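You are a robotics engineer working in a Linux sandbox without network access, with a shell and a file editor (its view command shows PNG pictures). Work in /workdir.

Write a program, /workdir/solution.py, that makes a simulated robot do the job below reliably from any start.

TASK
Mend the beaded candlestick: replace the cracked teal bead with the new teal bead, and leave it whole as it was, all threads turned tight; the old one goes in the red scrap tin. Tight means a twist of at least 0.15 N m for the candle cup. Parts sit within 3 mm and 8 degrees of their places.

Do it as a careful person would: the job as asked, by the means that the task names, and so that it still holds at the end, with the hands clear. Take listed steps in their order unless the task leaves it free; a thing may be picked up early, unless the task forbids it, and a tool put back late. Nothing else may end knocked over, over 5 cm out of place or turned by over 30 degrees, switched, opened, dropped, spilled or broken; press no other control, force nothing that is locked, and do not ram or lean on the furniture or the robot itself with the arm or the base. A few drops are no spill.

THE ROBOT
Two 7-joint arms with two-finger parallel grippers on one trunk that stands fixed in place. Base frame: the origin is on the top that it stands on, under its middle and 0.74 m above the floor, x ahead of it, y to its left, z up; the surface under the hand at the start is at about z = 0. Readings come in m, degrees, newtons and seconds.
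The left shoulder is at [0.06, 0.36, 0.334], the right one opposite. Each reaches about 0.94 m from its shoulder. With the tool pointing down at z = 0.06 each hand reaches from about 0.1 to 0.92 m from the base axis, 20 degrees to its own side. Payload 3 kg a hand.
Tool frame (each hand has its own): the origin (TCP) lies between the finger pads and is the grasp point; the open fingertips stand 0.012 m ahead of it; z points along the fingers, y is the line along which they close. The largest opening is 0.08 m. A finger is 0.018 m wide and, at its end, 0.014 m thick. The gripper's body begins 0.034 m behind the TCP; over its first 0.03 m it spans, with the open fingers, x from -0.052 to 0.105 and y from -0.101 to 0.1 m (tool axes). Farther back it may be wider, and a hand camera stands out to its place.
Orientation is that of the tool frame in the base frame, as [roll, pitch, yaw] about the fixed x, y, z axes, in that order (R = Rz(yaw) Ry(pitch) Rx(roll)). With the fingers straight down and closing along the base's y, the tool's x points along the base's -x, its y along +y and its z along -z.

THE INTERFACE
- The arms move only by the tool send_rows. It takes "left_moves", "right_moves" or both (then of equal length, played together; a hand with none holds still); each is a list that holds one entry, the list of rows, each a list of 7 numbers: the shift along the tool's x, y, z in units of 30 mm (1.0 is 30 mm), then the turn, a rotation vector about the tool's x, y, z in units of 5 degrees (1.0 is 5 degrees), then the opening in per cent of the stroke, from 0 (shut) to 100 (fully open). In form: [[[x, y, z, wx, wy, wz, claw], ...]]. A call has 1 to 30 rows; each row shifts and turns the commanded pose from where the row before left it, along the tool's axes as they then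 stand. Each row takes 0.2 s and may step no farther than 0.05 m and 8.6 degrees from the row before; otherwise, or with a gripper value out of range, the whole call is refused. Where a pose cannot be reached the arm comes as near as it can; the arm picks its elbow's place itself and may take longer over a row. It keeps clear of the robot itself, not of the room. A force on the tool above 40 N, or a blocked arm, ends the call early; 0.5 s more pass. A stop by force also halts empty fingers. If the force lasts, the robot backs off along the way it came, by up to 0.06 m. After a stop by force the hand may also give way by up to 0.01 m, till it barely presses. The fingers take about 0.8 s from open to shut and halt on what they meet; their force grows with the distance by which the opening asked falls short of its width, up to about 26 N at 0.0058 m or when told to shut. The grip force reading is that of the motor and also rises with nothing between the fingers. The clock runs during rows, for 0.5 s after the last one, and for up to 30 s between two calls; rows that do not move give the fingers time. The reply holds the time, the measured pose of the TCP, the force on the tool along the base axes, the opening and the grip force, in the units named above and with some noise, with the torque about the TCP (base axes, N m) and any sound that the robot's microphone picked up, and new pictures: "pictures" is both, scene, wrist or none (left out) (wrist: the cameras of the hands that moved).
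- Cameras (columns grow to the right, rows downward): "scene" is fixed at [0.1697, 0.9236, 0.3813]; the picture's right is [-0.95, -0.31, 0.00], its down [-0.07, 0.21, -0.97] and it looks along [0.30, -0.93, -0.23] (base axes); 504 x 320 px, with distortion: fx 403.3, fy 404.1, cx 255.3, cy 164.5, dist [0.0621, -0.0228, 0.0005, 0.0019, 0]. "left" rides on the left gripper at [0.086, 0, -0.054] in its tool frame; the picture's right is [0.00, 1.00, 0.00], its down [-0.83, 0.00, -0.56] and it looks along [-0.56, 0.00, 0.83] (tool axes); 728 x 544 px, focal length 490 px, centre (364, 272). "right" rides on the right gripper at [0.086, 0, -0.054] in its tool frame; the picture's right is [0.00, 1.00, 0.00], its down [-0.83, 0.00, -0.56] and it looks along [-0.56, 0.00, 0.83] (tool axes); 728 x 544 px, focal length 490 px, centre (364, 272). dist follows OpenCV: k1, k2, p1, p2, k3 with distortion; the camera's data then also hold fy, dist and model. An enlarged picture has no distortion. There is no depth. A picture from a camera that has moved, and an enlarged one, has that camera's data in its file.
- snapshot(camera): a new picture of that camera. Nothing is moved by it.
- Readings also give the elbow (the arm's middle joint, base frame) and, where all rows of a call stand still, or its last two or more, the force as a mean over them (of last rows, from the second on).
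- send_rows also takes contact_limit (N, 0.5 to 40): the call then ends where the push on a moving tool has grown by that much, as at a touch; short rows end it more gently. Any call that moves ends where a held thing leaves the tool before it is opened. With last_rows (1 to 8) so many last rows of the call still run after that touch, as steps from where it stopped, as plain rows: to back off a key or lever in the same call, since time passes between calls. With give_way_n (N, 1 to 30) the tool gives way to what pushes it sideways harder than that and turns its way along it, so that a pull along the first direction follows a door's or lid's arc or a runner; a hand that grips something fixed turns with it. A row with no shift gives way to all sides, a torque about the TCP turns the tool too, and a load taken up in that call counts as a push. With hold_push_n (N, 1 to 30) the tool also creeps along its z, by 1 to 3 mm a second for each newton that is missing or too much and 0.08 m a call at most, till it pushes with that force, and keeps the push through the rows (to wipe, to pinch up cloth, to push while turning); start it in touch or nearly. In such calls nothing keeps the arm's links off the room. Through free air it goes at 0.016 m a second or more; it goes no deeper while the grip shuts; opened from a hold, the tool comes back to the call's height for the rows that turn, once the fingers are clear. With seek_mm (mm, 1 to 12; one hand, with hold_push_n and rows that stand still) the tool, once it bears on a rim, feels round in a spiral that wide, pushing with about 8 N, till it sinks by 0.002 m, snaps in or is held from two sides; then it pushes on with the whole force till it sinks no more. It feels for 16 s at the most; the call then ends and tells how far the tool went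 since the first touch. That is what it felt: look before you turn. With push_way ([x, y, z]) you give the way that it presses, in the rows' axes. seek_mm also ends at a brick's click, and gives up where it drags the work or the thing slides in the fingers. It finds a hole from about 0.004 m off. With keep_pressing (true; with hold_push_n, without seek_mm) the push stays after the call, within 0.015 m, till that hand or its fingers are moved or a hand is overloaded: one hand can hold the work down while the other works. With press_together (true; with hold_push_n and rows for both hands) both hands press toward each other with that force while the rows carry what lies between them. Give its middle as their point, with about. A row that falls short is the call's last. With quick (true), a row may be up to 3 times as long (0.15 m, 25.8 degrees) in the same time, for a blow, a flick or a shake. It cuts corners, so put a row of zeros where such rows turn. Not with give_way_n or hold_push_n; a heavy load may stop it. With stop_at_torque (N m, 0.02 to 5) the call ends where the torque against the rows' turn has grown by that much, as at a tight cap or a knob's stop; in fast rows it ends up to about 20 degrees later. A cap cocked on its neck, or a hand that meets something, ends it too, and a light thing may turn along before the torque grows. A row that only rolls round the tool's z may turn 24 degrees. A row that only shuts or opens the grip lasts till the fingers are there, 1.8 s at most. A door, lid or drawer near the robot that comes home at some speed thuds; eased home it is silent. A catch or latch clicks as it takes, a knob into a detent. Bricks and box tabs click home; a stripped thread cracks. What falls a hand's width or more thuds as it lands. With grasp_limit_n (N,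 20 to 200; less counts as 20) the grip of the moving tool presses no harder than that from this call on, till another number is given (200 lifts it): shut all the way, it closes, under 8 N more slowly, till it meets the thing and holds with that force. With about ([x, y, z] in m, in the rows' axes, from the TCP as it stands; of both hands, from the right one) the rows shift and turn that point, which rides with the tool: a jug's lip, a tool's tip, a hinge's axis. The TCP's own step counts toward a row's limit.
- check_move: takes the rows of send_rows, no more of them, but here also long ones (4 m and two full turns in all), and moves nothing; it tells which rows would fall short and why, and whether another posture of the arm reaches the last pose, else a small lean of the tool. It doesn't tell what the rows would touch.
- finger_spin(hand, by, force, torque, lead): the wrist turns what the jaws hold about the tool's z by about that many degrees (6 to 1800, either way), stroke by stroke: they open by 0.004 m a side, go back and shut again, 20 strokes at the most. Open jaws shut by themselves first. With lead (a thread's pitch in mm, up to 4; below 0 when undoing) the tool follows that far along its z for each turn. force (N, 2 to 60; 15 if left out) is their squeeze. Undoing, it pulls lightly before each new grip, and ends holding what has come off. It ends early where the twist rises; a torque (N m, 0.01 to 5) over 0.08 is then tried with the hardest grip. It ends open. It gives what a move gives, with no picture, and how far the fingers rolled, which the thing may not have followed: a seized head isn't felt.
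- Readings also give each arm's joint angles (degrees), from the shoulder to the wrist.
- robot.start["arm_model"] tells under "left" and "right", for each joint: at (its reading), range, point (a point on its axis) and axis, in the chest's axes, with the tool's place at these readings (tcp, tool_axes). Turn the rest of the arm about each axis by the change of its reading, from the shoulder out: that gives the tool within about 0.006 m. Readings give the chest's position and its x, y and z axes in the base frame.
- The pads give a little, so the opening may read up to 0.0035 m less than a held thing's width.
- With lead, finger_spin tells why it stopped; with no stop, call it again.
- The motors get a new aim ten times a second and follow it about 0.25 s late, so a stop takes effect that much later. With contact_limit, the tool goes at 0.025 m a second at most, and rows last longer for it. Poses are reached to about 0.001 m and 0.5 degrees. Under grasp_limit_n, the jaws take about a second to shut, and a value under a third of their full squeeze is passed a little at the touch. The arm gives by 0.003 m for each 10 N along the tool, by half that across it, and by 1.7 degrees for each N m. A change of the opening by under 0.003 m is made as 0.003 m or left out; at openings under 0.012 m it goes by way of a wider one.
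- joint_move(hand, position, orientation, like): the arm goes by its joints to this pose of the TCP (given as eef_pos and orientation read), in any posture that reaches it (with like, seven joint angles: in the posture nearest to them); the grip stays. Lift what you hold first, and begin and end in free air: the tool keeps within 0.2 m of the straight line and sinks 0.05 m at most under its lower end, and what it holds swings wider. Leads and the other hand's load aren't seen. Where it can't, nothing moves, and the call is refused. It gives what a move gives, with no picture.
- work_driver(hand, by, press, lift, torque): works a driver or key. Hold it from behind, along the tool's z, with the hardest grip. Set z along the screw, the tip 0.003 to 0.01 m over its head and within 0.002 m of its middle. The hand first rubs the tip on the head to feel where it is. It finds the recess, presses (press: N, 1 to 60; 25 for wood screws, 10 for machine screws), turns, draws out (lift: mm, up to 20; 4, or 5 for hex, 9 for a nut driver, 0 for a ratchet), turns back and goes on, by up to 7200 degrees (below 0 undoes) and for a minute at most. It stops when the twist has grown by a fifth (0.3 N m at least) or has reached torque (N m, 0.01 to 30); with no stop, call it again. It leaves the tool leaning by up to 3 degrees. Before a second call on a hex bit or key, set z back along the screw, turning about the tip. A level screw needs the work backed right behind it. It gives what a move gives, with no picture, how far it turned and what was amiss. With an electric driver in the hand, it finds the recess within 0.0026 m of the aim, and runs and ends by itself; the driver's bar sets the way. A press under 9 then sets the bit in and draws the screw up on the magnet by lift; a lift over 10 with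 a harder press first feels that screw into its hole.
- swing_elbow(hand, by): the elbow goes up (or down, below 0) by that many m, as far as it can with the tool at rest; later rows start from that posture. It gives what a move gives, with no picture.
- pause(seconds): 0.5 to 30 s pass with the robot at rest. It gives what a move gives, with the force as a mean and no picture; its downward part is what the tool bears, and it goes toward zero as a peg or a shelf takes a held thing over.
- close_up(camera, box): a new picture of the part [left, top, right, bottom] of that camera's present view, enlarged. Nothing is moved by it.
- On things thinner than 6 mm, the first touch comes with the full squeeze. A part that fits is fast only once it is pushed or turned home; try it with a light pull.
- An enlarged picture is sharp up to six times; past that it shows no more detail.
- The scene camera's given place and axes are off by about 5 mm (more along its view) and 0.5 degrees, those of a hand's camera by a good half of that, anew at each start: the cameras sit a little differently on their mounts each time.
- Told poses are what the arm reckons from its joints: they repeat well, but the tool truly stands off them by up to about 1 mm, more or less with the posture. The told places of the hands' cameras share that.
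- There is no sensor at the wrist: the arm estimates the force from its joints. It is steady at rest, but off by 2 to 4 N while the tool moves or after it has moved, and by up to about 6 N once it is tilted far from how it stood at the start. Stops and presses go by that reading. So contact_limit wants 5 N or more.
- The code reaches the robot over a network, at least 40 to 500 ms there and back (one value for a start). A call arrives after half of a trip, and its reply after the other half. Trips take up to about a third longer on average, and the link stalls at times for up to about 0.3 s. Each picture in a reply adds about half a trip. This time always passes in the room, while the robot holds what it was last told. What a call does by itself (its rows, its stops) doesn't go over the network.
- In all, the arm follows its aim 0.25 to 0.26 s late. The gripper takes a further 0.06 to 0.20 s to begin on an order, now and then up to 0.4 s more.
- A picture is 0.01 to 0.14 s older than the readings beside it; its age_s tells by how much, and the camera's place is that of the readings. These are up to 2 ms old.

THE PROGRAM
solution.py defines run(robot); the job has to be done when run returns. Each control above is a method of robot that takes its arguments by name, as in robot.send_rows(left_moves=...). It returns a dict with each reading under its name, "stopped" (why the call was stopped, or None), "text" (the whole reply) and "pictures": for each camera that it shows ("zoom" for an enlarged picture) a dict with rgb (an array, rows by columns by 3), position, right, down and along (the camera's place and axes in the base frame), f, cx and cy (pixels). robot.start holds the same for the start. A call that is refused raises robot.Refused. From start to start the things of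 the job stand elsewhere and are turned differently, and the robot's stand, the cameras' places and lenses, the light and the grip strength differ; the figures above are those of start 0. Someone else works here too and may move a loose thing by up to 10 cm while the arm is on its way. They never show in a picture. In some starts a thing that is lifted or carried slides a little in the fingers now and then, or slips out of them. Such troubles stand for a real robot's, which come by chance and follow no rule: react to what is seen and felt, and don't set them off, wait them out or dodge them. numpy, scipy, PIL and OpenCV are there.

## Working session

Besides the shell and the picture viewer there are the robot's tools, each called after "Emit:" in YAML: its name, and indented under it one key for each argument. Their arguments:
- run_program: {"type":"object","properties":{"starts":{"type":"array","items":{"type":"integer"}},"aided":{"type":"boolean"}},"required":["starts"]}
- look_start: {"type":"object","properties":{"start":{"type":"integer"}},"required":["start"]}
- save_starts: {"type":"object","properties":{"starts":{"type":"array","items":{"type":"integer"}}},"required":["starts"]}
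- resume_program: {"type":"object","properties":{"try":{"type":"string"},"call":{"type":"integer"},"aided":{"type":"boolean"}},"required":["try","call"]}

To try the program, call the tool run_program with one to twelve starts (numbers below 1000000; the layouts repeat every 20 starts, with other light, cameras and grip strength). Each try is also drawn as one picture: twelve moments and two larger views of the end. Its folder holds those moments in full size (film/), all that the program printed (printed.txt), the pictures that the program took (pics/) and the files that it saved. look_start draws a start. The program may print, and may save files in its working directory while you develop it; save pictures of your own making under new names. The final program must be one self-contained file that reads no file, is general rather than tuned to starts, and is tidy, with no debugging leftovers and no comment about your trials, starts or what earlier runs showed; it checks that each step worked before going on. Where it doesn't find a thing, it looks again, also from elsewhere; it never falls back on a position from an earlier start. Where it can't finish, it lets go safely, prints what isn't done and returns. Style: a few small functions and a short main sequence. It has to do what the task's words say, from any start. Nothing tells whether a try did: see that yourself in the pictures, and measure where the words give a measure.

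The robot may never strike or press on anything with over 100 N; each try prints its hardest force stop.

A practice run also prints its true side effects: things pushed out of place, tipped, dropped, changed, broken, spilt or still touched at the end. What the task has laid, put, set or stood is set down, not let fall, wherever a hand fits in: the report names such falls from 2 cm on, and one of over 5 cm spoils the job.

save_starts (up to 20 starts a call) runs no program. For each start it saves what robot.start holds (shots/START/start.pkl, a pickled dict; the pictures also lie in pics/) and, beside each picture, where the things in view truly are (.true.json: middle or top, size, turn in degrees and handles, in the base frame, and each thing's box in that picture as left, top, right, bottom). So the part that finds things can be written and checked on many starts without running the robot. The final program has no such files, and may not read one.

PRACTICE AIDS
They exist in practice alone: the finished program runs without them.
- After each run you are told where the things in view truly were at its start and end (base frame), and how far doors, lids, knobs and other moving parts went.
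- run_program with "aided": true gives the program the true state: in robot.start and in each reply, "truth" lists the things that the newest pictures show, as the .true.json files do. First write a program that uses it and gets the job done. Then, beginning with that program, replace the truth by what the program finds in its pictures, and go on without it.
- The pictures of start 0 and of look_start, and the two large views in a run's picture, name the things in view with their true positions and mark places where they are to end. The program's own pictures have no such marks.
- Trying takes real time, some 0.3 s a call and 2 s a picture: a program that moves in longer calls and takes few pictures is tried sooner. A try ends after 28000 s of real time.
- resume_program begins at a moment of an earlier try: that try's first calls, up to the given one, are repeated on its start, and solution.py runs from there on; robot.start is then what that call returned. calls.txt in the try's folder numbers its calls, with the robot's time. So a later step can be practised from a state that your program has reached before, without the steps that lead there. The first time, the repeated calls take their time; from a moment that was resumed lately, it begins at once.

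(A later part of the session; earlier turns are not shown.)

```bash
cd /workdir/runs; grep -n "screw" 023_start0/debug.txt | grep -v unscrew | head -1; awk '/ screw\./{f=1} f' 023_start0/debug.txt | sed -E 's/ q\[[-0-9 ]+\] / /' | grep -E '#|!!|~ .' | cut -c1-200 | tail -120
```

```text
393:280 t=506 screw.thread.take.pick.come_over.hover candle cup r[383.4 286.1 244.8] h288/0 F[-1 -1 3] Tz0.12 op50.7/0 q[51 37 17 79 -11 66 -39]  ~ 
    # find candle cup True [382.8 285.9  12. ] q[0.59, 0.34, 0.59]
    # find candle cup True [382.4 286.2  12. ] q[0.68, 0.69, 0.69]
288 t=516 screw.thread.take.pick.grasp candle cup r[382.7 286.9 39.7] h288/0 F[-0 -1 1] Tz0.18 op28.6/26  ~ cup 383,287,31 t0 y173
289 t=518 screw.thread.take.pick candle cup r[382.9 285.7 80.2] h288/0 F[-1 -0 -1] Tz-0.06 op28.6/26  ~ cup 383,286,71 t0 y173
    # heading_for candle cup [336. 145. 171.] tilt 0: 256 rating 28.0
290 t=521 screw.thread.come_over.hover candle cup r[382.2 286.3 244.7] h288/0 F[-1 -1 0] Tz-0.04 op28.6/26  ~ cup 383,286,236 t0 y173
291 t=523 screw.thread.come_over.hover candle cup r[335.7 145.1 245.4] h256/0 F[-2 -1 1] Tz-0.04 op28.6/26  ~ cup 336,145,237 t0 y141
    # find candlestick True [336.5 145.   12. ] q[0.91]
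293 t=524 screw.thread.descend candle cup r[337.0 144.3 245.2] h256/0 F[-3 -1 0] Tz0.00 op28.6/26  ~ cup 337,144,236 t0 y141
294 t=526 screw.thread.descend candle cup r[336.5 145.3 217.3] h256/0 F[-2 -1 3] Tz0.04 op28.6/25  ~ cup 337,145,209 t0 y141
295 t=529 screw.thread candle cup r[335.9 145.4 198.8] h256/0 F[-1 -2 0] Tz0.11 op28.6/26 STOP12 touch (line) ~ pan 336,145,162 t0 y-112 | cup 336,145,190 t0 y141
    # find candlestick True [336.5 144.9  12. ] q[0.81]
    # lift_of candle cup 7.57 q[0.82, 0.83, 0.83]
    # find candlestick True [336.3 144.8  12. ] q[0.8]
    !! Looking again: something has been moved.
    # find candlestick True [337.2 143.7  12. ] q[0.97]
    # find scrap tin True [336.6 -56.4  12. ] q[1.0]
    # find candlestick True [336.3 144.6  12. ] q[0.8]
    !! Looking again: something has been moved.
    # find candlestick True [337.1 143.6  12. ] q[0.96]
    # find scrap tin True [336.5 -56.4  12. ] q[0.99]
    # find candlestick True [336.2 144.8  12. ] q[0.8]
    !! Looking again: something has been moved.
    # find candlestick True [337.1 143.8  12. ] q[0.96]
    # find scrap tin True [336.4 -56.4  12. ] q[0.99]
    # find candlestick True [336.4 144.8  12. ] q[0.82]
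    # lift_of candle cup 7.17 q[0.82, 0.81, 0.81]
318 t=569 screw.stroke  r[336.1 145.3 199.7] h51/-0 F[-4 2 2] Tz0.08 op28.8/26  ~ orange 336,144,142 t0 y-113 | pan 337,145,162 t0 y-112
319 t=569 screw.stroke  r[335.9 145.4 199.7] h51/-0 F[-4 0 5] Tz0.09 op28.8/26  ~ orange 336,145,142 t0 y-113 | pan 336,145,162 t0 y-112
320 t=572 screw.stroke  r[336.0 145.3 198.6] h191/0 F[-2 -2 6] Tz0.02 op28.8/26  ~ pan 337,145,162 t0 y-112 | cup 336,145,190 t0 y-79
    # stroke turn 219 twist -0.01
324 t=578 screw.stroke  r[335.7 145.2 199.5] h51/-0 F[-2 -3 7] Tz0.14 op28.3/26  ~ pan 337,145,161 t0 y-112
325 t=581 screw.stroke  r[336.2 145.4 198.5] h191/0 F[-2 -3 6] Tz0.06 op28.3/26  ~ pan 337,145,162 t0 y-112 | cup 336,145,189 t0 y61
    # stroke turn 219 twist -0.01
330 t=590 screw.stroke  r[336.6 145.4 197.6] h191/0 F[1 2 3] Tz0.02 op28.3/26  ~ orange 336,144,142 t0 y-113 | cup 336,145,188 t0 y-159
331 t=592 screw.stroke  r[336.6 145.2 196.4] h192/0 F[-1 -1 2] Tz-0.06 op42.3/0  ~ new 337,145,100 t0 y16
    # stroke turn 219 twist 0.08
333 t=595 screw.stroke  r[335.7 144.9 198.3] h51/-0 F[-1 -2 0] Tz0.07 op28.8/26  ~ new 336,145,100 t0 y16
334 t=596 screw.stroke  r[335.7 144.9 198.3] h51/-0 F[-1 -3 3] Tz0.07 op28.8/26  ~ new 337,145,100 t0 y16 | orange 336,145,142 t0 y-113
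335 t=599 screw.stroke  r[336.4 145.5 197.5] h192/0 F[1 -2 7] Tz0.01 op28.8/26  ~ new 336,145,100 t0 y16 | cup 336,145,187 t0 y-18
336 t=601 screw.stroke  r[336.5 145.5 197.4] h192/0 F[-0 -2 3] Tz0.02 op41.7/0  ~ new 337,145,100 t0 y16 | orange 336,144,142 t0 y-113
    # stroke turn 219 twist -0.01
340 t=608 screw.stroke  r[336.4 145.6 196.9] h192/0 F[-1 -1 4] Tz0.02 op28.3/26  ~ cup 336,145,186 t0 y121
341 t=610 screw.stroke  r[336.5 145.5 196.8] h192/0 F[-2 -0 -0] Tz0.00 op42.3/0  ~ cup 336,145,187 t0 y121
    # stroke turn 219 twist 0.02
343 t=615 screw.stroke  r[336.1 144.8 197.4] h51/-0 F[-2 -2 2] Tz0.14 op28.3/26  ~ foot 337,145,93 t0 y-112 | cup 337,145,187 t0 y121
344 t=616 screw.stroke  r[336.1 144.9 197.4] h51/-0 F[-2 -4 7] Tz0.14 op28.3/26  ~ orange 337,144,142 t0 y-113 | pan 337,145,161 t0 y-112 | cup 337,145,186 t0 y121
345 t=618 screw.stroke  r[336.5 145.7 196.7] h192/0 F[-0 -2 5] Tz0.12 op28.3/26  ~ spacer 337,145,123 t0 y-113 | pan 337,145,162 t0 y-112 | cup 337,145,186 t0 y-97
    # stroke turn 219 twist -0.03
350 t=628 screw.stroke  r[336.4 145.3 195.8] h192/0 F[-0 -2 4] Tz0.00 op28.8/26  ~ pan 337,145,161 t0 y-112 | cup 337,145,185 t0 y43
351 t=629 screw.stroke  r[336.4 145.3 195.8] h192/0 F[-2 -1 -0] Tz0.02 op41.7/0  ~ pan 337,145,162 t0 y-112
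    # stroke turn 219 twist -0.02
355 t=637 screw.stroke  r[336.4 145.3 195.4] h192/0 F[-2 -3 7] Tz0.08 op28.6/26  ~ orange 337,145,142 t0 y-113 | cup 337,145,184 t0 y-177
356 t=639 screw.stroke  r[336.4 145.3 195.3] h192/0 F[0 -1 2] Tz0.08 op42.6/0  ~ orange 337,144,142 t0 y-113
    # stroke turn 219 twist 0.00
    # find candlestick True [336.7 144.7  12. ] q[0.81]
    # lift_of candle cup 1.33 q[0.96, 0.96, 0.96]
366 t=659 screw.stroke  r[336.5 144.9 193.5] h51/-0 F[-3 3 3] Tz0.12 op28.0/26  ~ new 337,144,100 t0 y16
367 t=662 screw.stroke  r[336.7 145.2 192.9] h249/0 F[-4 -0 5] Tz0.00 op28.0/26  ~ cup 337,145,184 t0 y21 | scrap 337,-54,26 t0 y-97
368 t=664 screw.stroke  r[336.6 145.3 192.9] h248/-0 F[-2 -2 2] Tz0.04 op42.0/0  ~ new 337,145,100 t0 y16
    # stroke turn 162 twist -0.04
372 t=672 screw.stroke  r[336.8 145.5 192.5] h249/-0 F[-4 1 4] Tz0.11 op28.8/26  ~ new 337,144,100 t0 y16 | cup 337,145,183 t0 y-141
    # stroke turn 162 twist -0.03
    # find candlestick True [337.3 144.2  12. ] q[0.82]
    # lift_of candle cup 0.17 q[0.98, 0.98, 0.98]
382 t=690 screw.stroke  r[337.0 144.1 192.2] h281/0 F[-2 -1 3] Tz0.12 op28.8/27  ~ new 337,145,100 t0 y16
384 t=693 screw.stroke  r[336.6 144.2 192.0] h251/-0 F[-4 -2 8] Tz0.13 op28.8/26  ~ orange 337,145,142 t0 y-113 | pan 338,145,162 t0 y-113 | cup 337,145,183 t0 y-171
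385 t=695 screw.stroke  r[336.4 144.1 192.0] h251/-0 F[-1 -0 1] Tz0.13 op41.7/0  ~ orange 337,144,142 t0 y-113 | pan 337,145,161 t0 y-113
    # stroke turn 30 twist 0.00
388 t=698 screw.stroke  r[337.1 143.9 191.7] h281/0 F[-2 -5 8] Tz0.05 op28.8/26  ~ orange 337,145,142 t0 y-113 | scrap 337,-53,26 t0 y-97
389 t=701 screw.stroke  r[336.7 144.4 191.7] h251/0 F[-5 -7 10] Tz-0.03 op28.8/26  ~ spacer 337,146,123 t0 y-114 | pan 338,146,161 t0 y-113 | cup 337,146,183 t0 y159
390 t=702 screw.stroke  r[336.4 144.1 191.5] h251/0 F[-0 -2 2] Tz0.00 op41.7/0  ~ spacer 337,145,123 t0 y-114 | pan 337,145,161 t0 y-113 | cup 337,145,183 t0 y159
    # stroke turn 30 twist -0.03
393 t=706 screw.stroke  r[337.5 144.1 191.8] h281/0 F[-4 -4 8] Tz-0.04 op28.8/26  ~ spacer 337,146,123 t0 y-114
394 t=708 screw.stroke  r[336.6 145.0 191.9] h251/0 F[-6 -6 8] Tz0.03 op28.8/26  ~ foot 337,146,93 t0 y-113 | new 337,146,100 t0 y14 | orange 337,146,142 t0 y-115 | pan 338,146,161 t0 y-114 | cup 337,
    # stroke turn 30 twist 0.03
397 t=714 screw.stroke  r[337.4 143.9 191.1] h281/0 F[-0 -2 1] Tz0.10 op28.8/26  ~ pan 337,146,161 t0 y-114
398 t=714 screw.stroke  r[337.4 144.0 191.1] h281/0 F[-2 -6 10] Tz0.10 op28.8/26  ~ pan 338,146,161 t0 y-114
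399 t=717 screw.stroke  r[336.8 144.7 191.4] h252/-0 F[-3 -1 10] Tz0.14 op28.8/26  ~ foot 338,147,93 t0 y-115 | new 338,146,100 t0 y12 | spacer 338,147,123 t0 y-117 | orange 338,146,142 t0 y-116 | pan
    # stroke turn 30 twist 0.06
404 t=724 screw.stroke  r[336.6 145.1 190.7] h251/0 F[-2 -2 10] Tz0.15 op28.6/27  ~ foot 338,148,93 t0 y-117 | new 338,147,100 t0 y10 | spacer 338,148,123 t0 y-119 | orange 338,147,142 t0 y-119 | pan 
    # stroke turn 30 twist 0.10
409 t=732 screw.stroke  r[337.4 144.8 189.7] h252/-0 F[-1 -2 8] Tz0.32 op28.0/26  ~ foot 339,148,93 t0 y-126 | new 339,147,100 t0 y1 | spacer 339,148,123 t0 y-128 | orange 339,147,142 t0 y-128 | pan 3
    # stroke turn 30 twist 0.20
412 t=737 screw.stroke  r[338.2 143.7 191.1] h281/0 F[2 -1 2] Tz0.02 op28.0/26  ~ foot 338,147,93 t0 y-126 | new 338,147,100 t0 y1 | spacer 338,148,123 t0 y-128 | orange 338,147,142 t0 y-128 | pan 338
414 t=739 screw.stroke  r[337.0 145.3 190.4] h261/0 F[-0 1 10] Tz0.19 op28.0/26  ~ foot 338,149,93 t0 y-140 | new 338,149,100 t0 y-13 | spacer 338,149,123 t0 y-142 | orange 338,149,142 t0 y-142 | pan 
    # stroke turn 21 twist 0.07
    # find candlestick True [338.4 148.8  12. ] q[0.8]
    # lift_of candle cup -0.32 q[0.93, 0.93, 0.38]
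    !! The candlestick is mended.
421 SHOT 63   ~ scrap 337,-53,16 tNone y-97
```

```bash
cd /workdir/dev; ls -la; cat build.sh; cat p1_things.py; cat p2_arm.py
```

```text
total 292
drwxr-xr-x 2 agent agent  4096 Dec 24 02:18 .
drwxr-xr-x 7 agent agent  4096 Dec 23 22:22 ..
-rw-r--r-- 1 agent agent  3974 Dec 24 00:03 base.py
-rwxr-xr-x 1 agent agent   320 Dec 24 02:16 build.sh
-rw-r--r-- 1 agent agent  2582 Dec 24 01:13 dbg.py
-rw-r--r-- 1 agent agent  1242 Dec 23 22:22 e1.py
-rw-r--r-- 1 agent agent   862 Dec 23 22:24 e2.py
-rw-r--r-- 1 agent agent   663 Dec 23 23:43 e3.py
-rw-r--r-- 1 agent agent   582 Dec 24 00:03 e4.py
-rw-r--r-- 1 agent agent   826 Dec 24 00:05 e5.py
-rw-r--r-- 1 agent agent   881 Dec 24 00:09 e6.py
-rw-r--r-- 1 agent agent   728 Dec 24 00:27 e7.py
-rw-r--r-- 1 agent agent   764 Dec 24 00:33 e8.py
-rw-r--r-- 1 agent agent  1951 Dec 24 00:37 e9.py
-rw-r--r-- 1 agent agent  1230 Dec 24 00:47 eye_truth.py
-rw-r--r-- 1 agent agent 42179 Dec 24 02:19 final.py
-rw-r--r-- 1 agent agent 10571 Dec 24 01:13 job1.py
-rw-r--r-- 1 agent agent  2644 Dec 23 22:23 kin.py
-rw-r--r-- 1 agent agent   848 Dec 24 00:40 layouts.py
-rw-r--r-- 1 agent agent  1118 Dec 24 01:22 logs.py
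-rw-r--r-- 1 agent agent 12183 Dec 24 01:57 motion.py
-rw-r--r-- 1 agent agent  4472 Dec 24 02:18 p1_things.py
-rw-r--r-- 1 agent agent 12311 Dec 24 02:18 p2_arm.py
-rw-r--r-- 1 agent agent  7493 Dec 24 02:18 p3_sight.py
-rw-r--r-- 1 agent agent 17903 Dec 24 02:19 p4_job.py
-rw-r--r-- 1 agent agent  1348 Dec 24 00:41 plantest.py
-rw-r--r-- 1 agent agent   973 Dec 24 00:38 reach.py
-rw-r--r-- 1 agent agent   535 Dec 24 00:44 t1.py
-rw-r--r-- 1 agent agent   587 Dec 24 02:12 t10.py
-rw-r--r-- 1 agent agent  1871 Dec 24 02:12 t11.py
-rw-r--r-- 1 agent agent   830 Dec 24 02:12 t12.py
-rw-r--r-- 1 agent agent   442 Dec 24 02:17 t13.py
-rw-r--r-- 1 agent agent  1020 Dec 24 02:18 t14.py
-rw-r--r-- 1 agent agent   952 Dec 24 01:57 t2.py
-rw-r--r-- 1 agent agent  1052 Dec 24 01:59 t3.py
-rw-r--r-- 1 agent agent  2849 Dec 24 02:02 t4.py
-rw-r--r-- 1 agent agent  2187 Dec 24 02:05 t5.py
-rw-r--r-- 1 agent agent  1037 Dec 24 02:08 t6.py
-rw-r--r-- 1 agent agent  1381 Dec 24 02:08 t7.py
-rw-r--r-- 1 agent agent  1553 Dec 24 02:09 t8.py
-rw-r--r-- 1 agent agent  1295 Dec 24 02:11 t9.py
-rw-r--r-- 1 agent agent  4056 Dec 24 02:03 v0.py
-rw-r--r-- 1 agent agent  2358 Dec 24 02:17 vt.py
-rw-r--r-- 1 agent agent  5343 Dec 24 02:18 wrap.py
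-rw-r--r-- 1 agent agent  1348 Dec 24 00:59 x1.py
-rw-r--r-- 1 agent agent  1800 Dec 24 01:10 x2.py
-rw-r--r-- 1 agent agent  1140 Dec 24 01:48 x3.py
-rw-r--r-- 1 agent agent   902 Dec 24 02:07 x4.py
-rw-r--r-- 1 agent agent    66 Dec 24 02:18 x5.py
#!/bin/bash
# build.sh final | debug [experiment.py]
cd /workdir/dev
cat p1_things.py p2_arm.py p3_sight.py p4_job.py > final.py
if [ "$1" = final ]; then cp final.py ../solution.py; else cat final.py wrap.py $2 > ../solution.py; fi
python3 -c "import ast;ast.parse(open('/workdir/solution.py').read())"; wc -l final.py
"""Mends the beaded candlestick with the right arm and its hand camera.

The cup is unscrewed, the parts over the cracked bead are parked on the repair board, the cracked bead is laid in
the tin, the new bead and the parked parts go back on the rod, and the cup is screwed tight.
Lengths are in metres, angles in degrees. A thing's place is the middle of its underside.
"""
from dataclasses import dataclass
from itertools import chain, product

import cv2
import numpy as np
from scipy.optimize import least_squares
from scipy.spatial.transform import Rotation as Rot

UP = np.array([0.0, 0.0, 1.0])
SHOULDER = np.array([0.06, -0.36, 0.334])
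BOARD = (0.58, 0.26)    # size of the repair board
MAT_Z = 0.012
TIN_FLOOR = 0.016
ROD_TOP = 0.175
PITCH = 0.00125         # of the cup's thread
THREAD = 0.007          # how far the cup rises till it is free
TRAVEL_Z = 0.245        # here the TCP clears the candlestick, whatever it holds
LOOKOUTS = [(0.34, 0.09, 0.53), (0.34, -0.1, 0.53), (0.3, 0.22, 0.48), (0.5, 0.02, 0.5), (0.4, -0.3, 0.53)]
CALIBRATION = (0.02, 0.02, 0, 0, 0, 0, 0.003, 0.003, 0.003, 0.3, 0.3, 0.3)     # doubt in the pose and the mount
REST = ((0, 0, 0), (0, 0, 0))
HUES = {'brass': 75, 'orange': 42, 'red': -4, 'teal': 188}


class Surprise(Exception):
    """Something is not as expected: look again and try anew."""


class Trouble(Exception):
    """The job cannot be finished."""


def flat(heading):
    return np.stack([np.cos(np.radians(heading)), np.sin(np.radians(heading)), 0.0 * heading], -1)


def unit(v):
    return v / np.linalg.norm(v, axis=-1, keepdims=True)


def turned(*profile):
    """Points on a turned shape, from pairs of height and radius in millimetres."""
    return np.concatenate([flat(np.arange(0, 360, 4)) * r + UP * z for z, r in profile]) / 1000


def bead(radius, height, end_radius):
    z = np.linspace(-1, 1, 25)
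    return turned(*zip((z + 1) * height / 2, np.sqrt(radius ** 2 - z ** 2 * (radius ** 2 - end_radius ** 2))))


def tray(length, width, corner, height):
    rings = turned((1, corner - 3), (5, corner), (height, corner))
    return rings + np.sign(rings) * (length / 2 - corner, width / 2 - corner, 0) / 1000


@dataclass(frozen=True, eq=False)
class Thing:
    name: str
    colour: str
    pieces: tuple       # convex clouds of points
    radius: float
    height: float
    waist: float        # height at which it is widest
    seat: float = 0     # height of its underside on the rod
    tilt: float = 0     # lean of the hand that lets the rod pass the palm
    rise: float = 0     # the TCP over its underside, when it is held


STICK = Thing('candlestick', 'brass', (turned((1, 45), (7, 45), (8.5, 43.5), (24, 13)),), 0.045, 0.024, 0.007)
CORE = (bead(21, 36, 7) + UP * 0.034, turned((0, 4), (163, 4)))     # the white bead and the rod
TIN = Thing('scrap tin', 'red', (tray(110, 90, 14, 28),), 0.055, 0.028, 0.028)
CUP = Thing('candle cup', 'brass', (turned((0, 9), (13, 9)), turned((13, 13), (14, 14), (35, 14)), turned((35, 15.5), (38, 15.5))),
            0.0155, 0.038, 0.038, seat=0.164, rise=0.028)
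PAN = Thing('drip pan', 'brass', (turned((1.2, 26), (3, 29), (11, 29)),), 0.029, 0.011, 0.011, seat=0.156, rise=0.0135)
ORANGE = Thing('orange bead', 'orange', (bead(16.8, 28, 9),), 0.017, 0.028, 0.014, seat=0.128, rise=0.0175)
SPACER = Thing('brass spacer', 'brass', (turned((0, 11.5), (1.5, 13), (8.5, 13), (10, 11.5)),),
               0.013, 0.010, 0.005, seat=0.118, tilt=48, rise=0.0157)
OLD = Thing('cracked bead', 'teal', (bead(23.5, 36, 7),), 0.024, 0.036, 0.018, seat=0.082, tilt=53, rise=0.0213)
NEW = Thing('new bead', 'teal', (bead(23.5, 36, 7),), 0.024, 0.036, 0.018, seat=0.082, tilt=53, rise=0.0213)


def solids_of(thing, stack=()):
    """Its convex pieces, each with the colour that its outline shows."""
    solids = [(thing.colour, piece) for piece in thing.pieces]
    if thing is STICK:
        solids += [(None, piece) for piece in CORE]
        solids += [(part.colour, piece + UP * (part.seat - MAT_Z)) for part in stack for piece in part.pieces]
    return solids


def posed(points, pose):
    """A pose is a place and a rotation vector."""
    return points @ Rot.from_rotvec(pose[3:6], degrees=True).as_matrix().T + pose[:3]


def within(points, pose, size):
    """Whether the points lie in the rectangle of that pose and size."""
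    local = (points - pose[:3]) @ flat(pose[5] + np.array([0, 90])).T
    return (np.abs(local) < np.divide(size, 2)).all(-1)


def tool_axes(heading, tilt):
    """Fingers down and the camera toward `heading`, then the fingers swung that way by `tilt`."""
    return Rot.from_euler('ZY', [heading, -tilt], degrees=True).as_matrix() @ np.diag([1.0, -1.0, -1.0])


def homeward(p):
    """The heading from p to the shoulder: the wrist is at ease with the camera on that side."""
    return 180 + np.degrees(np.arctan2(p[..., 1] - SHOULDER[1], p[..., 0] - SHOULDER[0]))


def at_height(point, z):
    return np.r_[point[:2], z]


class Arm:
    """One arm. Moves are planned from the measured place, so each takes out the error of the last."""

    def __init__(self, robot, name):
        self.robot, self.name = robot, name
        self.width = 0.08
        self.note(robot.start)
        self.aim_axes = self.axes

    def note(self, reply):
        self.reply = reply
        self.pos = np.array(reply[self.name + '_eef_pos'])
        self.axes = Rot.from_euler('xyz', reply[self.name + '_orientation'], degrees=True).as_matrix()
        self.joints = reply[self.name + '_joint angles']
        self.opening = reply[self.name + '_opening']
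        self.twist = reply[self.name + '_wrist_torque'][2]
        about = homeward(self.pos) - self.joints[6]
        self.heading = about + (np.degrees(np.arctan2(self.axes[0, 1], -self.axes[1, 1])) - about + 180) % 360 - 180
        self.tilt = np.degrees(np.arcsin(self.axes[2, 0]))

    def send(self, steps, **options):
        """Plays steps given as (shift, turn) in the tool's axes; tells whether they ran to their end."""
        for i in range(0, len(steps), 30):
            shifts, turns = np.array(steps[i:i + 30], float).transpose(1, 0, 2)
            rows = np.c_[shifts / 0.03, turns / 5, np.full(len(turns), min(self.width / 0.0008, 100))]
            self.note(self.robot.send_rows(**{self.name + '_moves': [rows.tolist()]}, **options))
            if self.reply['stopped'] or 'out of reach' in self.reply['text']:
                if turns.any() or "row's line" not in self.reply['text']:
                    self.aim_axes = self.axes
                if 'left the tool' in self.reply['text']:
                    raise Surprise('the part slipped from the fingers')
                return False
            for turn in Rot.from_rotvec(turns, degrees=True).as_matrix():
                self.aim_axes = self.aim_axes @ turn
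        return True

    def through(self, *stops, step=0.045):
        """Moves through stops given as (position, heading, tilt)."""
        steps, pos, axes = [], self.pos, self.aim_axes
        here = np.r_[pos, self.heading, self.tilt]
        for stop in stops:
            there = np.hstack(stop)
            count = int(max(np.linalg.norm((there - here)[:3]) / step, np.hypot(*(there - here)[3:]) / 7.5)) + 1
            for point in np.linspace(here, there, count + 1)[1:]:
                new_axes = tool_axes(*point[3:])
                steps.append((axes.T @ (point[:3] - pos), Rot.from_matrix(axes.T @ new_axes).as_rotvec(degrees=True)))
                pos, axes = point[:3], new_axes
            here = there
        return self.send(steps + [REST] * 3)

    def along(self, points, **options):
        """One row to each point, without turning."""
        return self.send([(shift, (0, 0, 0)) for shift in np.diff([self.pos, *points], axis=0) @ self.aim_axes], **options)

    def to(self, pos, step=0.025):
        return self.along([*np.linspace(self.pos, pos, int(np.linalg.norm(pos - self.pos) / step) + 2)[1:], pos, pos])

    def lower(self, point, gentle=()):
        """Straight down to the point or to a touch, slowly near the `gentle` heights."""
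        heights = [max(self.pos[2], point[2] + 0.001)]
        while heights[-1] > point[2]:
            slow = any(abs(heights[-1] - z) < 0.007 for z in gentle)
            heights.append(max(heights[-1] - (0.0013 if slow else 0.005), point[2]))
        return self.along([at_height(point, z) for z in heights], contact_limit=7)

    def repose(self, joints):
        """Takes the posture nearest to these joint angles, the hand ending as it stands."""
        try:
            self.note(self.robot.joint_move(hand=self.name, position=self.pos.tolist(), like=joints,
                                            orientation=self.reply[self.name + '_orientation']))
            self.aim_axes = self.axes
        except self.robot.Refused:
            print('The', self.name, 'arm keeps its posture.')

    def rise(self):
        if self.pos[2] < TRAVEL_Z - 0.005:
            self.to(at_height(self.pos, TRAVEL_Z))

    def travel(self, pos, heading, tilt=0):
        """Up, then across at a safe height; on the way a twisted shoulder is set straight."""
        self.rise()
        if abs(self.joints[2]) > 60:
            self.through((np.array([0.33, 0.05, 0.33]), homeward(pos), 0))
            self.repose([55, 0, 0, 115, 0, 60, 0])
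        return self.through((pos, heading, tilt))

    def grip(self, width, rows=1, **options):
        self.width = width
        return self.send([REST] * rows, **options)

    def twirl(self, down, turn, rest=0):
        """Turns the upright hand clockwise on its way down, then rests for some rows."""
        count = int(np.clip(abs(turn) / 5, 1, 10))
        return self.send([((0, 0, down / count), (0, 0, turn / count))] * count + [REST] * rest)

    def fingers(self):
        """Two boxes round the fingers, in the tool's axes."""
        box = np.array(list(product((-0.012, 0.012), self.opening / 2 + np.array([-0.002, 0.04]), (-0.034, 0.013))))
        return [box, box * (1, -1, 1)]


def arm_spheres(tcp, heading, tilt, opening):
    """Forearm (the first twelve), hand and camera as spheres (x, y, z, radius) for n poses; the last is the wrist."""
    body = [(x, y, z, 0.012) for x in (-0.02, 0.02) for y in np.linspace(-0.092, 0.092, 9) for z in (-0.046, -0.067, -0.088)]
    fingers = [(0, side * (opening / 2 + out), z, radius) for side in (-1, 1)
               for out, z, radius in ((0.005, 0.002, 0.012), (0.012, -0.02, 0.015))]
    rest = [(0.095, 0, -0.065, 0.025), (0.06, 0, -0.08, 0.015), (0.045, 0.045, -0.125, 0.03), (0.045, -0.045, -0.125, 0.03),
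            (0, 0, -0.13, 0.05), (0, 0, -0.25, 0.055), (0, 0, -0.207, 0.06)]
    local = np.array(body + fingers + rest)
    axes = Rot.from_euler('z', np.reshape(heading, (-1, 1)), degrees=True).as_matrix() @ tool_axes(0, tilt)
    hand = tcp[:, None] + local[:, :3] @ axes.transpose(0, 2, 1)
    wrist, along, forearm = hand[:, -1], axes[:, :, 2], []
    for lean in (-0.17, 0, 0.17):       # the arm picks its elbow's place itself
        to_elbow = unit(0.55 * (SHOULDER - wrist) + 0.22 * UP + lean * unit(np.cross(UP, SHOULDER - wrist)))
        side = unit(np.cross(along, to_elbow))
        joint = wrist + 0.088 * np.cross(side, along)
        forearm += [joint + across * side + back * to_elbow for across in (0, 0.08) for back in (0, 0.09)]
    centres = np.concatenate([np.stack(forearm, 1), hand], 1)
    radii = np.broadcast_to(np.r_[np.full(len(forearm), 0.055), local[:, 3]], centres.shape[:2])
    return np.dstack([centres, radii])


def gap(spheres, posts):
    """The least room between spheres (..., n, 4) and upright cylinders (x, y, radius, top)."""
    room = np.full(spheres.shape[:-2], np.inf)
    for x, y, radius, top in posts:
        beside = np.hypot(spheres[..., 0] - x, spheres[..., 1] - y) - radius - spheres[..., 3]
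        above = spheres[..., 2] - spheres[..., 3] - top
        room = np.minimum(room, np.maximum(beside, 2 * above).min(-1))
    return room


def open_width(part):
    return min(2 * part.radius + 0.02, 0.08)


class Bench:
    """What is known about where things stand, and where that leaves room for the hand."""

    ROBOT = [(0.06, 0.36, 0.12, 0.7), (0.06, -0.36, 0.11, 0.7), (0.0, 0.0, 0.04, 1.0), (0.02, 0.0, 0.07, 0.12)]

    def __init__(self):
        self.board = self.peg = None
        self.at = {}        # poses of the things that stand on their own
        self.stack = [OLD, SPACER, ORANGE, PAN, CUP]

    def in_tin(self, point):
        return TIN in self.at and within(point[:3], self.at[TIN], (0.1, 0.08))

    def floor(self, thing, point):
        if thing is not TIN and self.in_tin(point):
            return TIN_FLOOR
        return MAT_Z if within(point[:3], self.board, BOARD) else 0.0

    def clouds(self, without=()):
        """The shapes of all that is known, the tin with room for what lies in it."""
        return [posed(cloud, pose) + UP * more for thing, pose in self.at.items() if thing not in without
                for _, cloud in solids_of(thing, self.stack) for more in ((0, 0.015) if thing is TIN else (0,))]

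    def posts(self, without=()):
        """All that stands in the hand's way, as upright cylinders."""
        posts = [] if self.peg is None else [(*self.peg[:2], 0.004, 0.028)]
        for thing in (thing for thing in self.at if thing not in without):
            shape = [(thing.radius, self.at[thing][2] + thing.height)]
            if thing is STICK:
                shape = [(0.046, 0.028), (0.022, 0.082), (0.005, ROD_TOP)] + [(p.radius, p.seat + p.height) for p in self.stack]
            elif thing is TIN:
                shape = [(0.068, 0.04), (0.045, 0.053)]
            posts += [(*self.at[thing][:2], *entry) for entry in shape]
        return posts

    def rate(self, tcp, heading, tilt, opening, posts):
        """How good the poses are, about in metres of room; below zero they collide or are out of reach."""
        spheres = arm_spheres(tcp, heading, tilt, opening)
        leaflet = self.board[0] + 0.155 + 0.5 * spheres[..., 2]       # it leans back behind the board
        to_leaflet = (0.89 * (leaflet - spheres[..., 0]) - spheres[..., 3]).min(-1)
        room = np.min([gap(spheres, posts), gap(spheres[:, 12:], self.ROBOT), to_leaflet], 0)
        wrist = spheres[:, -1, :3] - SHOULDER
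        spans = np.linalg.norm([wrist, wrist + np.outer(TRAVEL_Z - tcp[:, 2], UP)], axis=2)
        reach = np.minimum(0.785 - spans.max(0), spans.min(0) - 0.35)
        strain = ((heading - homeward(tcp) - 15) / 120) ** 2
        return np.minimum(np.minimum(room, 0.025), reach / 2) + 0.05 * np.minimum(room, 0.06) - 0.002 * strain

    def best_headings(self, part, points, tilt, posts):
        """The best heading of the hand for the part at each point, and its rating."""
        swings = np.arange(-135, 136, 15) if tilt > 30 else np.arange(-90, 181, 15)
        headings = homeward(points)[:, None] + swings
        tcp = np.repeat(points + UP * part.rise, len(swings), 0)
        rating = self.rate(tcp, headings.ravel(), tilt, open_width(part), posts).reshape(headings.shape)
        best = np.arange(len(points)), np.argmax(rating, 1)
        return headings[best], rating[best]

    def heading_for(self, part, point, tilt, without=()):
        headings, ratings = self.best_headings(part, point[None, :3], tilt, self.posts([part, *without]))
        return headings[0], ratings[0]

    def spot_for(self, part, tilts, following=()):
        """A free spot on the mat for grips with these leans; it leaves room for the parts that follow."""
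        posts, hands = self.posts([part, *following]), []
        local = np.array(list(product(np.arange(-0.255, 0.256, 0.015), np.arange(-0.09, 0.091, 0.015), [0])))
        grid, to_edge = posed(local, self.board), (np.divide(BOARD, 2) - np.abs(local[:, :2])).min(1) - 0.005
        for item in [*following, part]:
            room = gap(np.c_[grid, np.full(len(grid), item.radius)][:, None], posts) - 0.008
            room = np.minimum(room, to_edge - item.radius)
            for hand in hands:
                room = np.minimum(room, [gap(hand, [(*s[:2], item.radius, MAT_Z + item.height)]) - 0.005 for s in grid])
            spots, rating = grid[room > 0], room[room > 0] + 0.005
            for tilt in tilts if item is part else (0, item.tilt):
                headings, best = self.best_headings(item, spots, tilt, posts)
                rating = np.minimum(rating, best)
            k = np.argmax(rating - 0.01 * np.linalg.norm(spots - self.at[STICK][:3], axis=1))
            posts.append((*spots[k][:2], item.radius, MAT_Z + item.height))
            hands.append(arm_spheres(spots[k][None] + UP * item.rise, headings[k], tilt, open_width(item))[0])
        return spots[k]
```

```bash
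cd /workdir/dev; cat p3_sight.py; cat wrap.py
```

```text
def sample(image, pixels):
    pixels = np.float32(pixels)
    values = cv2.remap(image, pixels[..., 0], pixels[..., 1], cv2.INTER_LINEAR, borderMode=cv2.BORDER_CONSTANT)
    return values.reshape(pixels.shape[:-1])


def chroma_of(picture):
    """The logarithms of red over green and green over blue; they hardly change with the light."""
    return -np.diff(np.log(cv2.GaussianBlur(np.float32(picture['rgb']), (0, 0), 0.8) + 8), axis=2)


class View:
    """A picture of the hand camera. `mount` is the camera's true shift and turn from its told place."""

    def __init__(self, picture, mount, grey, hand):
        self.picture, self.mount = picture, mount
        self.chroma = chroma_of(picture) - np.float32(grey)
        glare = cv2.GaussianBlur(np.clip((np.float32(picture['rgb'][..., 1]) - 222) / 30, 0, 1), (0, 0), 0.6)
        self.tint = {}
        for colour, hue in HUES.items():
            along, across = (self.chroma @ np.float32(flat(hue + turn)[:2]) for turn in (0, 90))
            tint = np.clip(along - 1.5 * np.abs(across), glare if colour == 'brass' else 0, 0.6)
            self.tint[colour] = cv2.morphologyEx(tint, cv2.MORPH_CLOSE, np.ones((5, 5), np.uint8))
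        self.clear = ~self.cover(hand, grow=10)

    def frame(self, mount=None):
        mount = self.mount if mount is None else mount
        axes = np.array([self.picture[name] for name in ('right', 'down', 'along')], float).T
        return self.picture['position'] + axes @ mount[:3], axes @ Rot.from_rotvec(mount[3:], degrees=True).as_matrix()

    def project(self, points, mount=None):
        position, axes = self.frame(mount)
        local = (points - position) @ axes
        return local[..., :2] / np.maximum(local[..., 2:], 0.01) * self.picture['f'] + (self.picture['cx'], self.picture['cy']) - 0.5

    def onto(self, pixels, z):
        """Where the pixels' rays meet the height z."""
        position, axes = self.frame()
        rays = np.c_[(pixels + 0.5 - (self.picture['cx'], self.picture['cy'])) / self.picture['f'], np.ones(len(pixels))] @ axes.T
        return position + rays * (z - position[2]) / np.minimum(rays[:, 2:], -0.05)

    def cover(self, clouds, grow=0, mount=None):
        """The pixels that show these convex clouds."""
        mask = np.zeros(self.chroma.shape[:2], np.uint8)
        for cloud in clouds:
            cv2.fillConvexPoly(mask, cv2.convexHull(np.int32(np.round(self.project(cloud, mount)))), 1)
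        return cv2.dilate(mask, np.ones((2 * grow + 1,) * 2, np.uint8)) > 0

    def edges(self, solids, pose, mount, hidden, reach):
        """Seeks the colour's edge across the solids' outline.

        Gives the outline's points, their outward normals, the edge pixels, and how many points were in sight and in all.
        """
        own = self.cover([posed(cloud, pose) for _, cloud in solids], mount=mount)
        own, in_sight = np.float32(own), np.float32(self.clear & ~hidden)
        steps, found, seen, total = np.arange(-reach - 2, reach + 2.1, 0.25), [np.zeros((0, 7))], 0, 0
        for colour, cloud in (solid for solid in solids if solid[0]):
            pixels = np.float32(self.project(posed(cloud, pose), mount))
            hull = cv2.convexHull(pixels, returnPoints=False)[:, 0]
            hull = np.r_[hull, hull[0]]
            run = np.r_[0, np.cumsum(np.linalg.norm(np.diff(pixels[hull], axis=0), axis=1))]
            points = np.stack([np.interp(np.linspace(0, run[-1], 90, endpoint=False), run, c) for c in cloud[hull].T], 1)
            pixels = self.project(posed(points, pose), mount)
            normals = unit(np.roll(pixels, -1, 0) - np.roll(pixels, 1, 0))[:, ::-1] * (1, -1)
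            outside = (pixels + 4 * normals)[None]
            outer = sample(own, outside)[0] == 0
            usable = outer & (sample(in_sight, outside)[0] == 1)
            tint = sample(self.tint[colour], pixels[:, None] + steps[:, None] * normals[:, None])
            drop = tint[:, :-16] - tint[:, 16:]
            best = np.argmax(drop - 0.05 * np.abs(steps[8:-8]) / reach, 1)
            across = np.take_along_axis(tint, best[:, None] + np.arange(17), 1)
            depth = across[:, :1] - across[:, -1:]
            offset = steps[best] + 0.25 * (np.clip((across - across[:, -1:]) / np.maximum(depth, 0.01), 0, 1).sum(1) - 0.5)
            found.append(np.c_[points, normals, pixels + offset[:, None] * normals][usable & (depth[:, 0] > 0.18)])
            seen, total = seen + usable.sum(), total + outer.sum()
        return (*np.split(np.concatenate(found), [3, 5], axis=1), seen, total)

    def guesses(self, thing, hidden):
        """Places, best first, where a patch of the thing's colour and size shows."""
        tinted = np.float32((self.tint[thing.colour] > 0.28) & self.clear & ~hidden)
        near = cv2.dilate(tinted, np.ones((25, 25), np.uint8))
        spots = self.onto(3 * np.argwhere(near[::3, ::3])[:, ::-1], MAT_Z + thing.waist)[:30000]
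        if not len(spots):
            return
        ring = flat(np.arange(0, 360, 15)) * thing.radius
        inner, outer = (sample(tinted, self.project(spots[:, None] + ring * size)).mean(1) for size in (0.8, 1.25))
        score = inner - outer
        for _ in range(4):
            if score.max() < 0.35:
                return
            around = np.linalg.norm(spots - spots[np.argmax(score)], axis=1) < thing.radius / 2
            yield spots[around & (score > score.max() - 0.1)].mean(0) - UP * thing.waist
            score[around] = 0

    def board(self):
        """The middle and the turn of the grey mat, or None."""
        grey = np.uint8((np.linalg.norm(self.chroma, axis=2) < 0.13) & self.clear)
        grey = cv2.morphologyEx(grey, cv2.MORPH_OPEN, np.ones((7, 7), np.uint8))
        for contour in cv2.findContours(grey, cv2.RETR_EXTERNAL, cv2.CHAIN_APPROX_SIMPLE)[0]:
            middle, size, turn = cv2.minAreaRect(np.float32(self.onto(contour[:, 0], MAT_Z)[:, :2]))
            if np.allclose(sorted(size)[::-1], BOARD, atol=0.035):
                return np.r_[middle, MAT_Z, 0, 0, turn + 90 * (size[1] > size[0])]
        return None


def fit(views, solids, pose, freedom, hidden=None, reaches=(14, 6, 3)):
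    """Fits the solids' outline to the views. `freedom` tells how far the pose, then the mount, may be off.

    Gives the pose, the mount, and the share of the outline in sight that lies on an edge.
    """
    first = np.r_[pose, views[0].mount]
    spread = np.diag(np.r_[freedom, np.zeros(12 - len(freedom))])[:, np.flatnonzero(freedom)]
    hidden = np.zeros_like(views[0].clear) if hidden is None else hidden
    change = np.zeros(spread.shape[1])

    def misses(change):
        x = first + spread @ change
        return np.concatenate([((view.project(posed(points, x), x[6:]) - pixels) * normals).sum(1)
                               for view, (points, normals, pixels, _, _) in zip(views, found)])

    def costs(change):
        off = misses(change) * 4 / reach
        weight = reach / 2 * np.sqrt(12 * len(views) / max(len(off), 1))      # neighbouring points err alike
        return np.r_[weight * np.sign(off) * np.sqrt(np.log1p(off ** 2)), change]

    for reach in reaches:
        found = [view.edges(solids, *np.split(first + spread @ change, 2), hidden, reach) for view in views]
        change = least_squares(costs, change).x
    seen, total = np.sum([entry[3:] for entry in found], 0)
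    return *np.split(first + spread @ change, 2), (np.abs(misses(change)) < 1.5).sum() / max(seen, total / 2, 1)


# ---------------------------------------------------------------- practice only
import pickle as _pickle, re as _re, sys as _sys, traceback as _tb


class _Spy:
    def __init__(s, robot):
        s.robot, s.start, s.Refused = robot, robot.start, robot.Refused
        s.log, s.last, s.out, s.n, s.job = [], {}, open('debug.txt', 'w'), 0, None

    def where(s):
        f, names, part = _sys._getframe(2), [], ''
        while f:
            me = f.f_locals.get('self')
            if isinstance(me, (Job, Eye)) and f.f_code.co_name not in ('do', 'look', 'traced'):
                names.append(f.f_code.co_name)
                if isinstance(me, Job):
                    s.job = me
                if not part and isinstance(f.f_locals.get('part'), Thing):
                    part = f.f_locals['part'].name
            f = f.f_back
        return '.'.join(names[::-1]) + ' ' + part

    def changes(s, reply):
        txt = []
        for t in reply.get('truth') or []:
            c, n = t.get('centre') or t.get('top'), t['name']
            if 'leaflet' in n or 'white' in n or 'board' in n or (n == 'brass spacer' and abs(c[2] - 0.041) < 0.003):
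                continue
            v, o = (tuple(int(round(x * 1000)) for x in c), t.get('tilt'), int(t['yaw'])), s.last.get(n)
            if o is None or v[0] != o[0] or o[1] != v[1] or abs(o[2] - v[2]) > 2:
                txt.append('%s %s t%s y%d' % (n.replace('candlestick ', '').replace('large ', '').replace('candle ', '').replace('drip ', '').replace('brass ', '').replace('red ', '').split()[0], ','.join(map(str, v[0])), v[1], v[2]))
                s.last[n] = v
        return ' | '.join(txt)

    def say(s, *a):
        s.out.write(' '.join(map(str, a)) + '\n'); s.out.flush()

    def __getattr__(s, name):
        def call(**kw):
            tag = s.where()
            r = getattr(s.robot, name)(**kw)
            s.n += 1
            if name == 'snapshot':
                p = dict(r['pictures'][kw['camera']]); p['png'] = cv2.imencode('.png', p.pop('rgb')[..., ::-1])[1]
                j = s.job; a = j.arm
                s.log.append(dict(tag=tag, pic=p, pos=a.pos, axes=a.axes, heading=a.heading, tilt=a.tilt, opening=a.opening, time=a.reply['time_s'], truth=r.get('truth'), call=s.n,
                                  mount=j.eye.mount.copy(), grey=j.eye.grey, load=[c[::7] for c in j.eye.load], held=j.held and j.held.name, board=j.bench.board,
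                                  at={k.name: v.copy() for k, v in j.bench.at.items()}, stack=[k.name for k in j.bench.stack]))
                s.say('%3d SHOT %d %s ~ %s' % (s.n, len(s.log) - 1, tag, s.changes(r)))
                return r
            side = 'left' if 'left_moves' in kw or kw.get('hand') == 'left' else 'right'
            f = lambda v, k=1: ' '.join(('%.' + str(k) + 'f') % x for x in v)
            t = ' / '.join(l for l in r['text'].split('\n') if l and not l.startswith(('left_', 'right_', 'chest', 'time_s', 'right joints', 'left joints', 'truth')))
            t = _re.sub(r'stopped in row (\d+) \(right hand\): ', r'STOP\1 ', t).replace('the force on the tool changed by as much as was asked', 'touch')
            t = _re.sub(r'; the commanded pose now lies[^/]*', ' (line)', t).replace('; the commanded pose is now the measured one', ' (meas)')
            A = Rot.from_euler('xyz', r[side + '_orientation'], degrees=True).as_matrix()
            s.say('%3d t=%.0f %s %s[%s] h%.0f/%.0f F[%s] Tz%.2f op%.1f/%.0f q[%s] %s ~ %s' % (
                s.n, r['time_s'], tag, side[0], f(np.array(r[side + '_eef_pos']) * 1000), np.degrees(np.arctan2(A[0, 1], -A[1, 1])) % 360, np.degrees(np.arcsin(A[2, 0])),
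                f(r[side + '_force'], 0), r[side + '_wrist_torque'][2], r[side + '_opening'] * 1000, r[side + '_finger_force'], f(r[side + '_joint angles'], 0), t[:300], s.changes(r)))
            return r
        return call


def _traced(cls, name, show):
    plain = getattr(cls, name)
    def traced(self, *a, **k):
        out = plain(self, *a, **k)
        _SPY.say('    #', name, show(self, out, *a))
        return out
    setattr(cls, name, traced)


_plain_run, _plain_fit, _plain_print, _Q = run, fit, print, []


def fit(*a, **k):
    out = _plain_fit(*a, **k); _Q.append(round(float(out[2]), 2)); return out


def _qs():
    q = _Q[:]; del _Q[:]; return q


def print(*a):
    _plain_print(*a); _SPY.say('    !!', *a)


_traced(Eye, 'find', lambda e, out, view, t: '%s %s %s q%s' % (t.name, out, np.round(e.bench.at[t][:3] * 1000, 1) if t in e.bench.at else None, _qs()))
_traced(Eye, 'lift_of', lambda e, out, view, t: '%s %s q%s' % (t.name, out if out is None else round(out * 1000, 2), _qs()))
_traced(Eye, 'calibrate', lambda e, out: '%s %s q%s' % (np.round(e.mount[:3] * 1000, 1), e.mount[3:].round(2), _qs()))
_traced(Job, 'stroke', lambda j, out, turn, *a: 'turn %.0f twist %.2f' % (turn, out))
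_traced(Bench, 'heading_for', lambda b, out, part, point, tilt, *a: '%s %s tilt %s: %.0f rating %.1f' % (part.name, np.round(point[:3] * 1000), tilt, out[0], out[1] * 1000))


def run(robot):
    global _SPY
    _SPY = _Spy(robot)
    try:
        (globals().get('_experiment') or _plain_run)(_SPY)
        _SPY.snapshot(camera='right')
    except Exception:
        _SPY.say(_tb.format_exc()); raise
    finally:
        _pickle.dump(_SPY.log, open('log.pkl', 'wb'))
```

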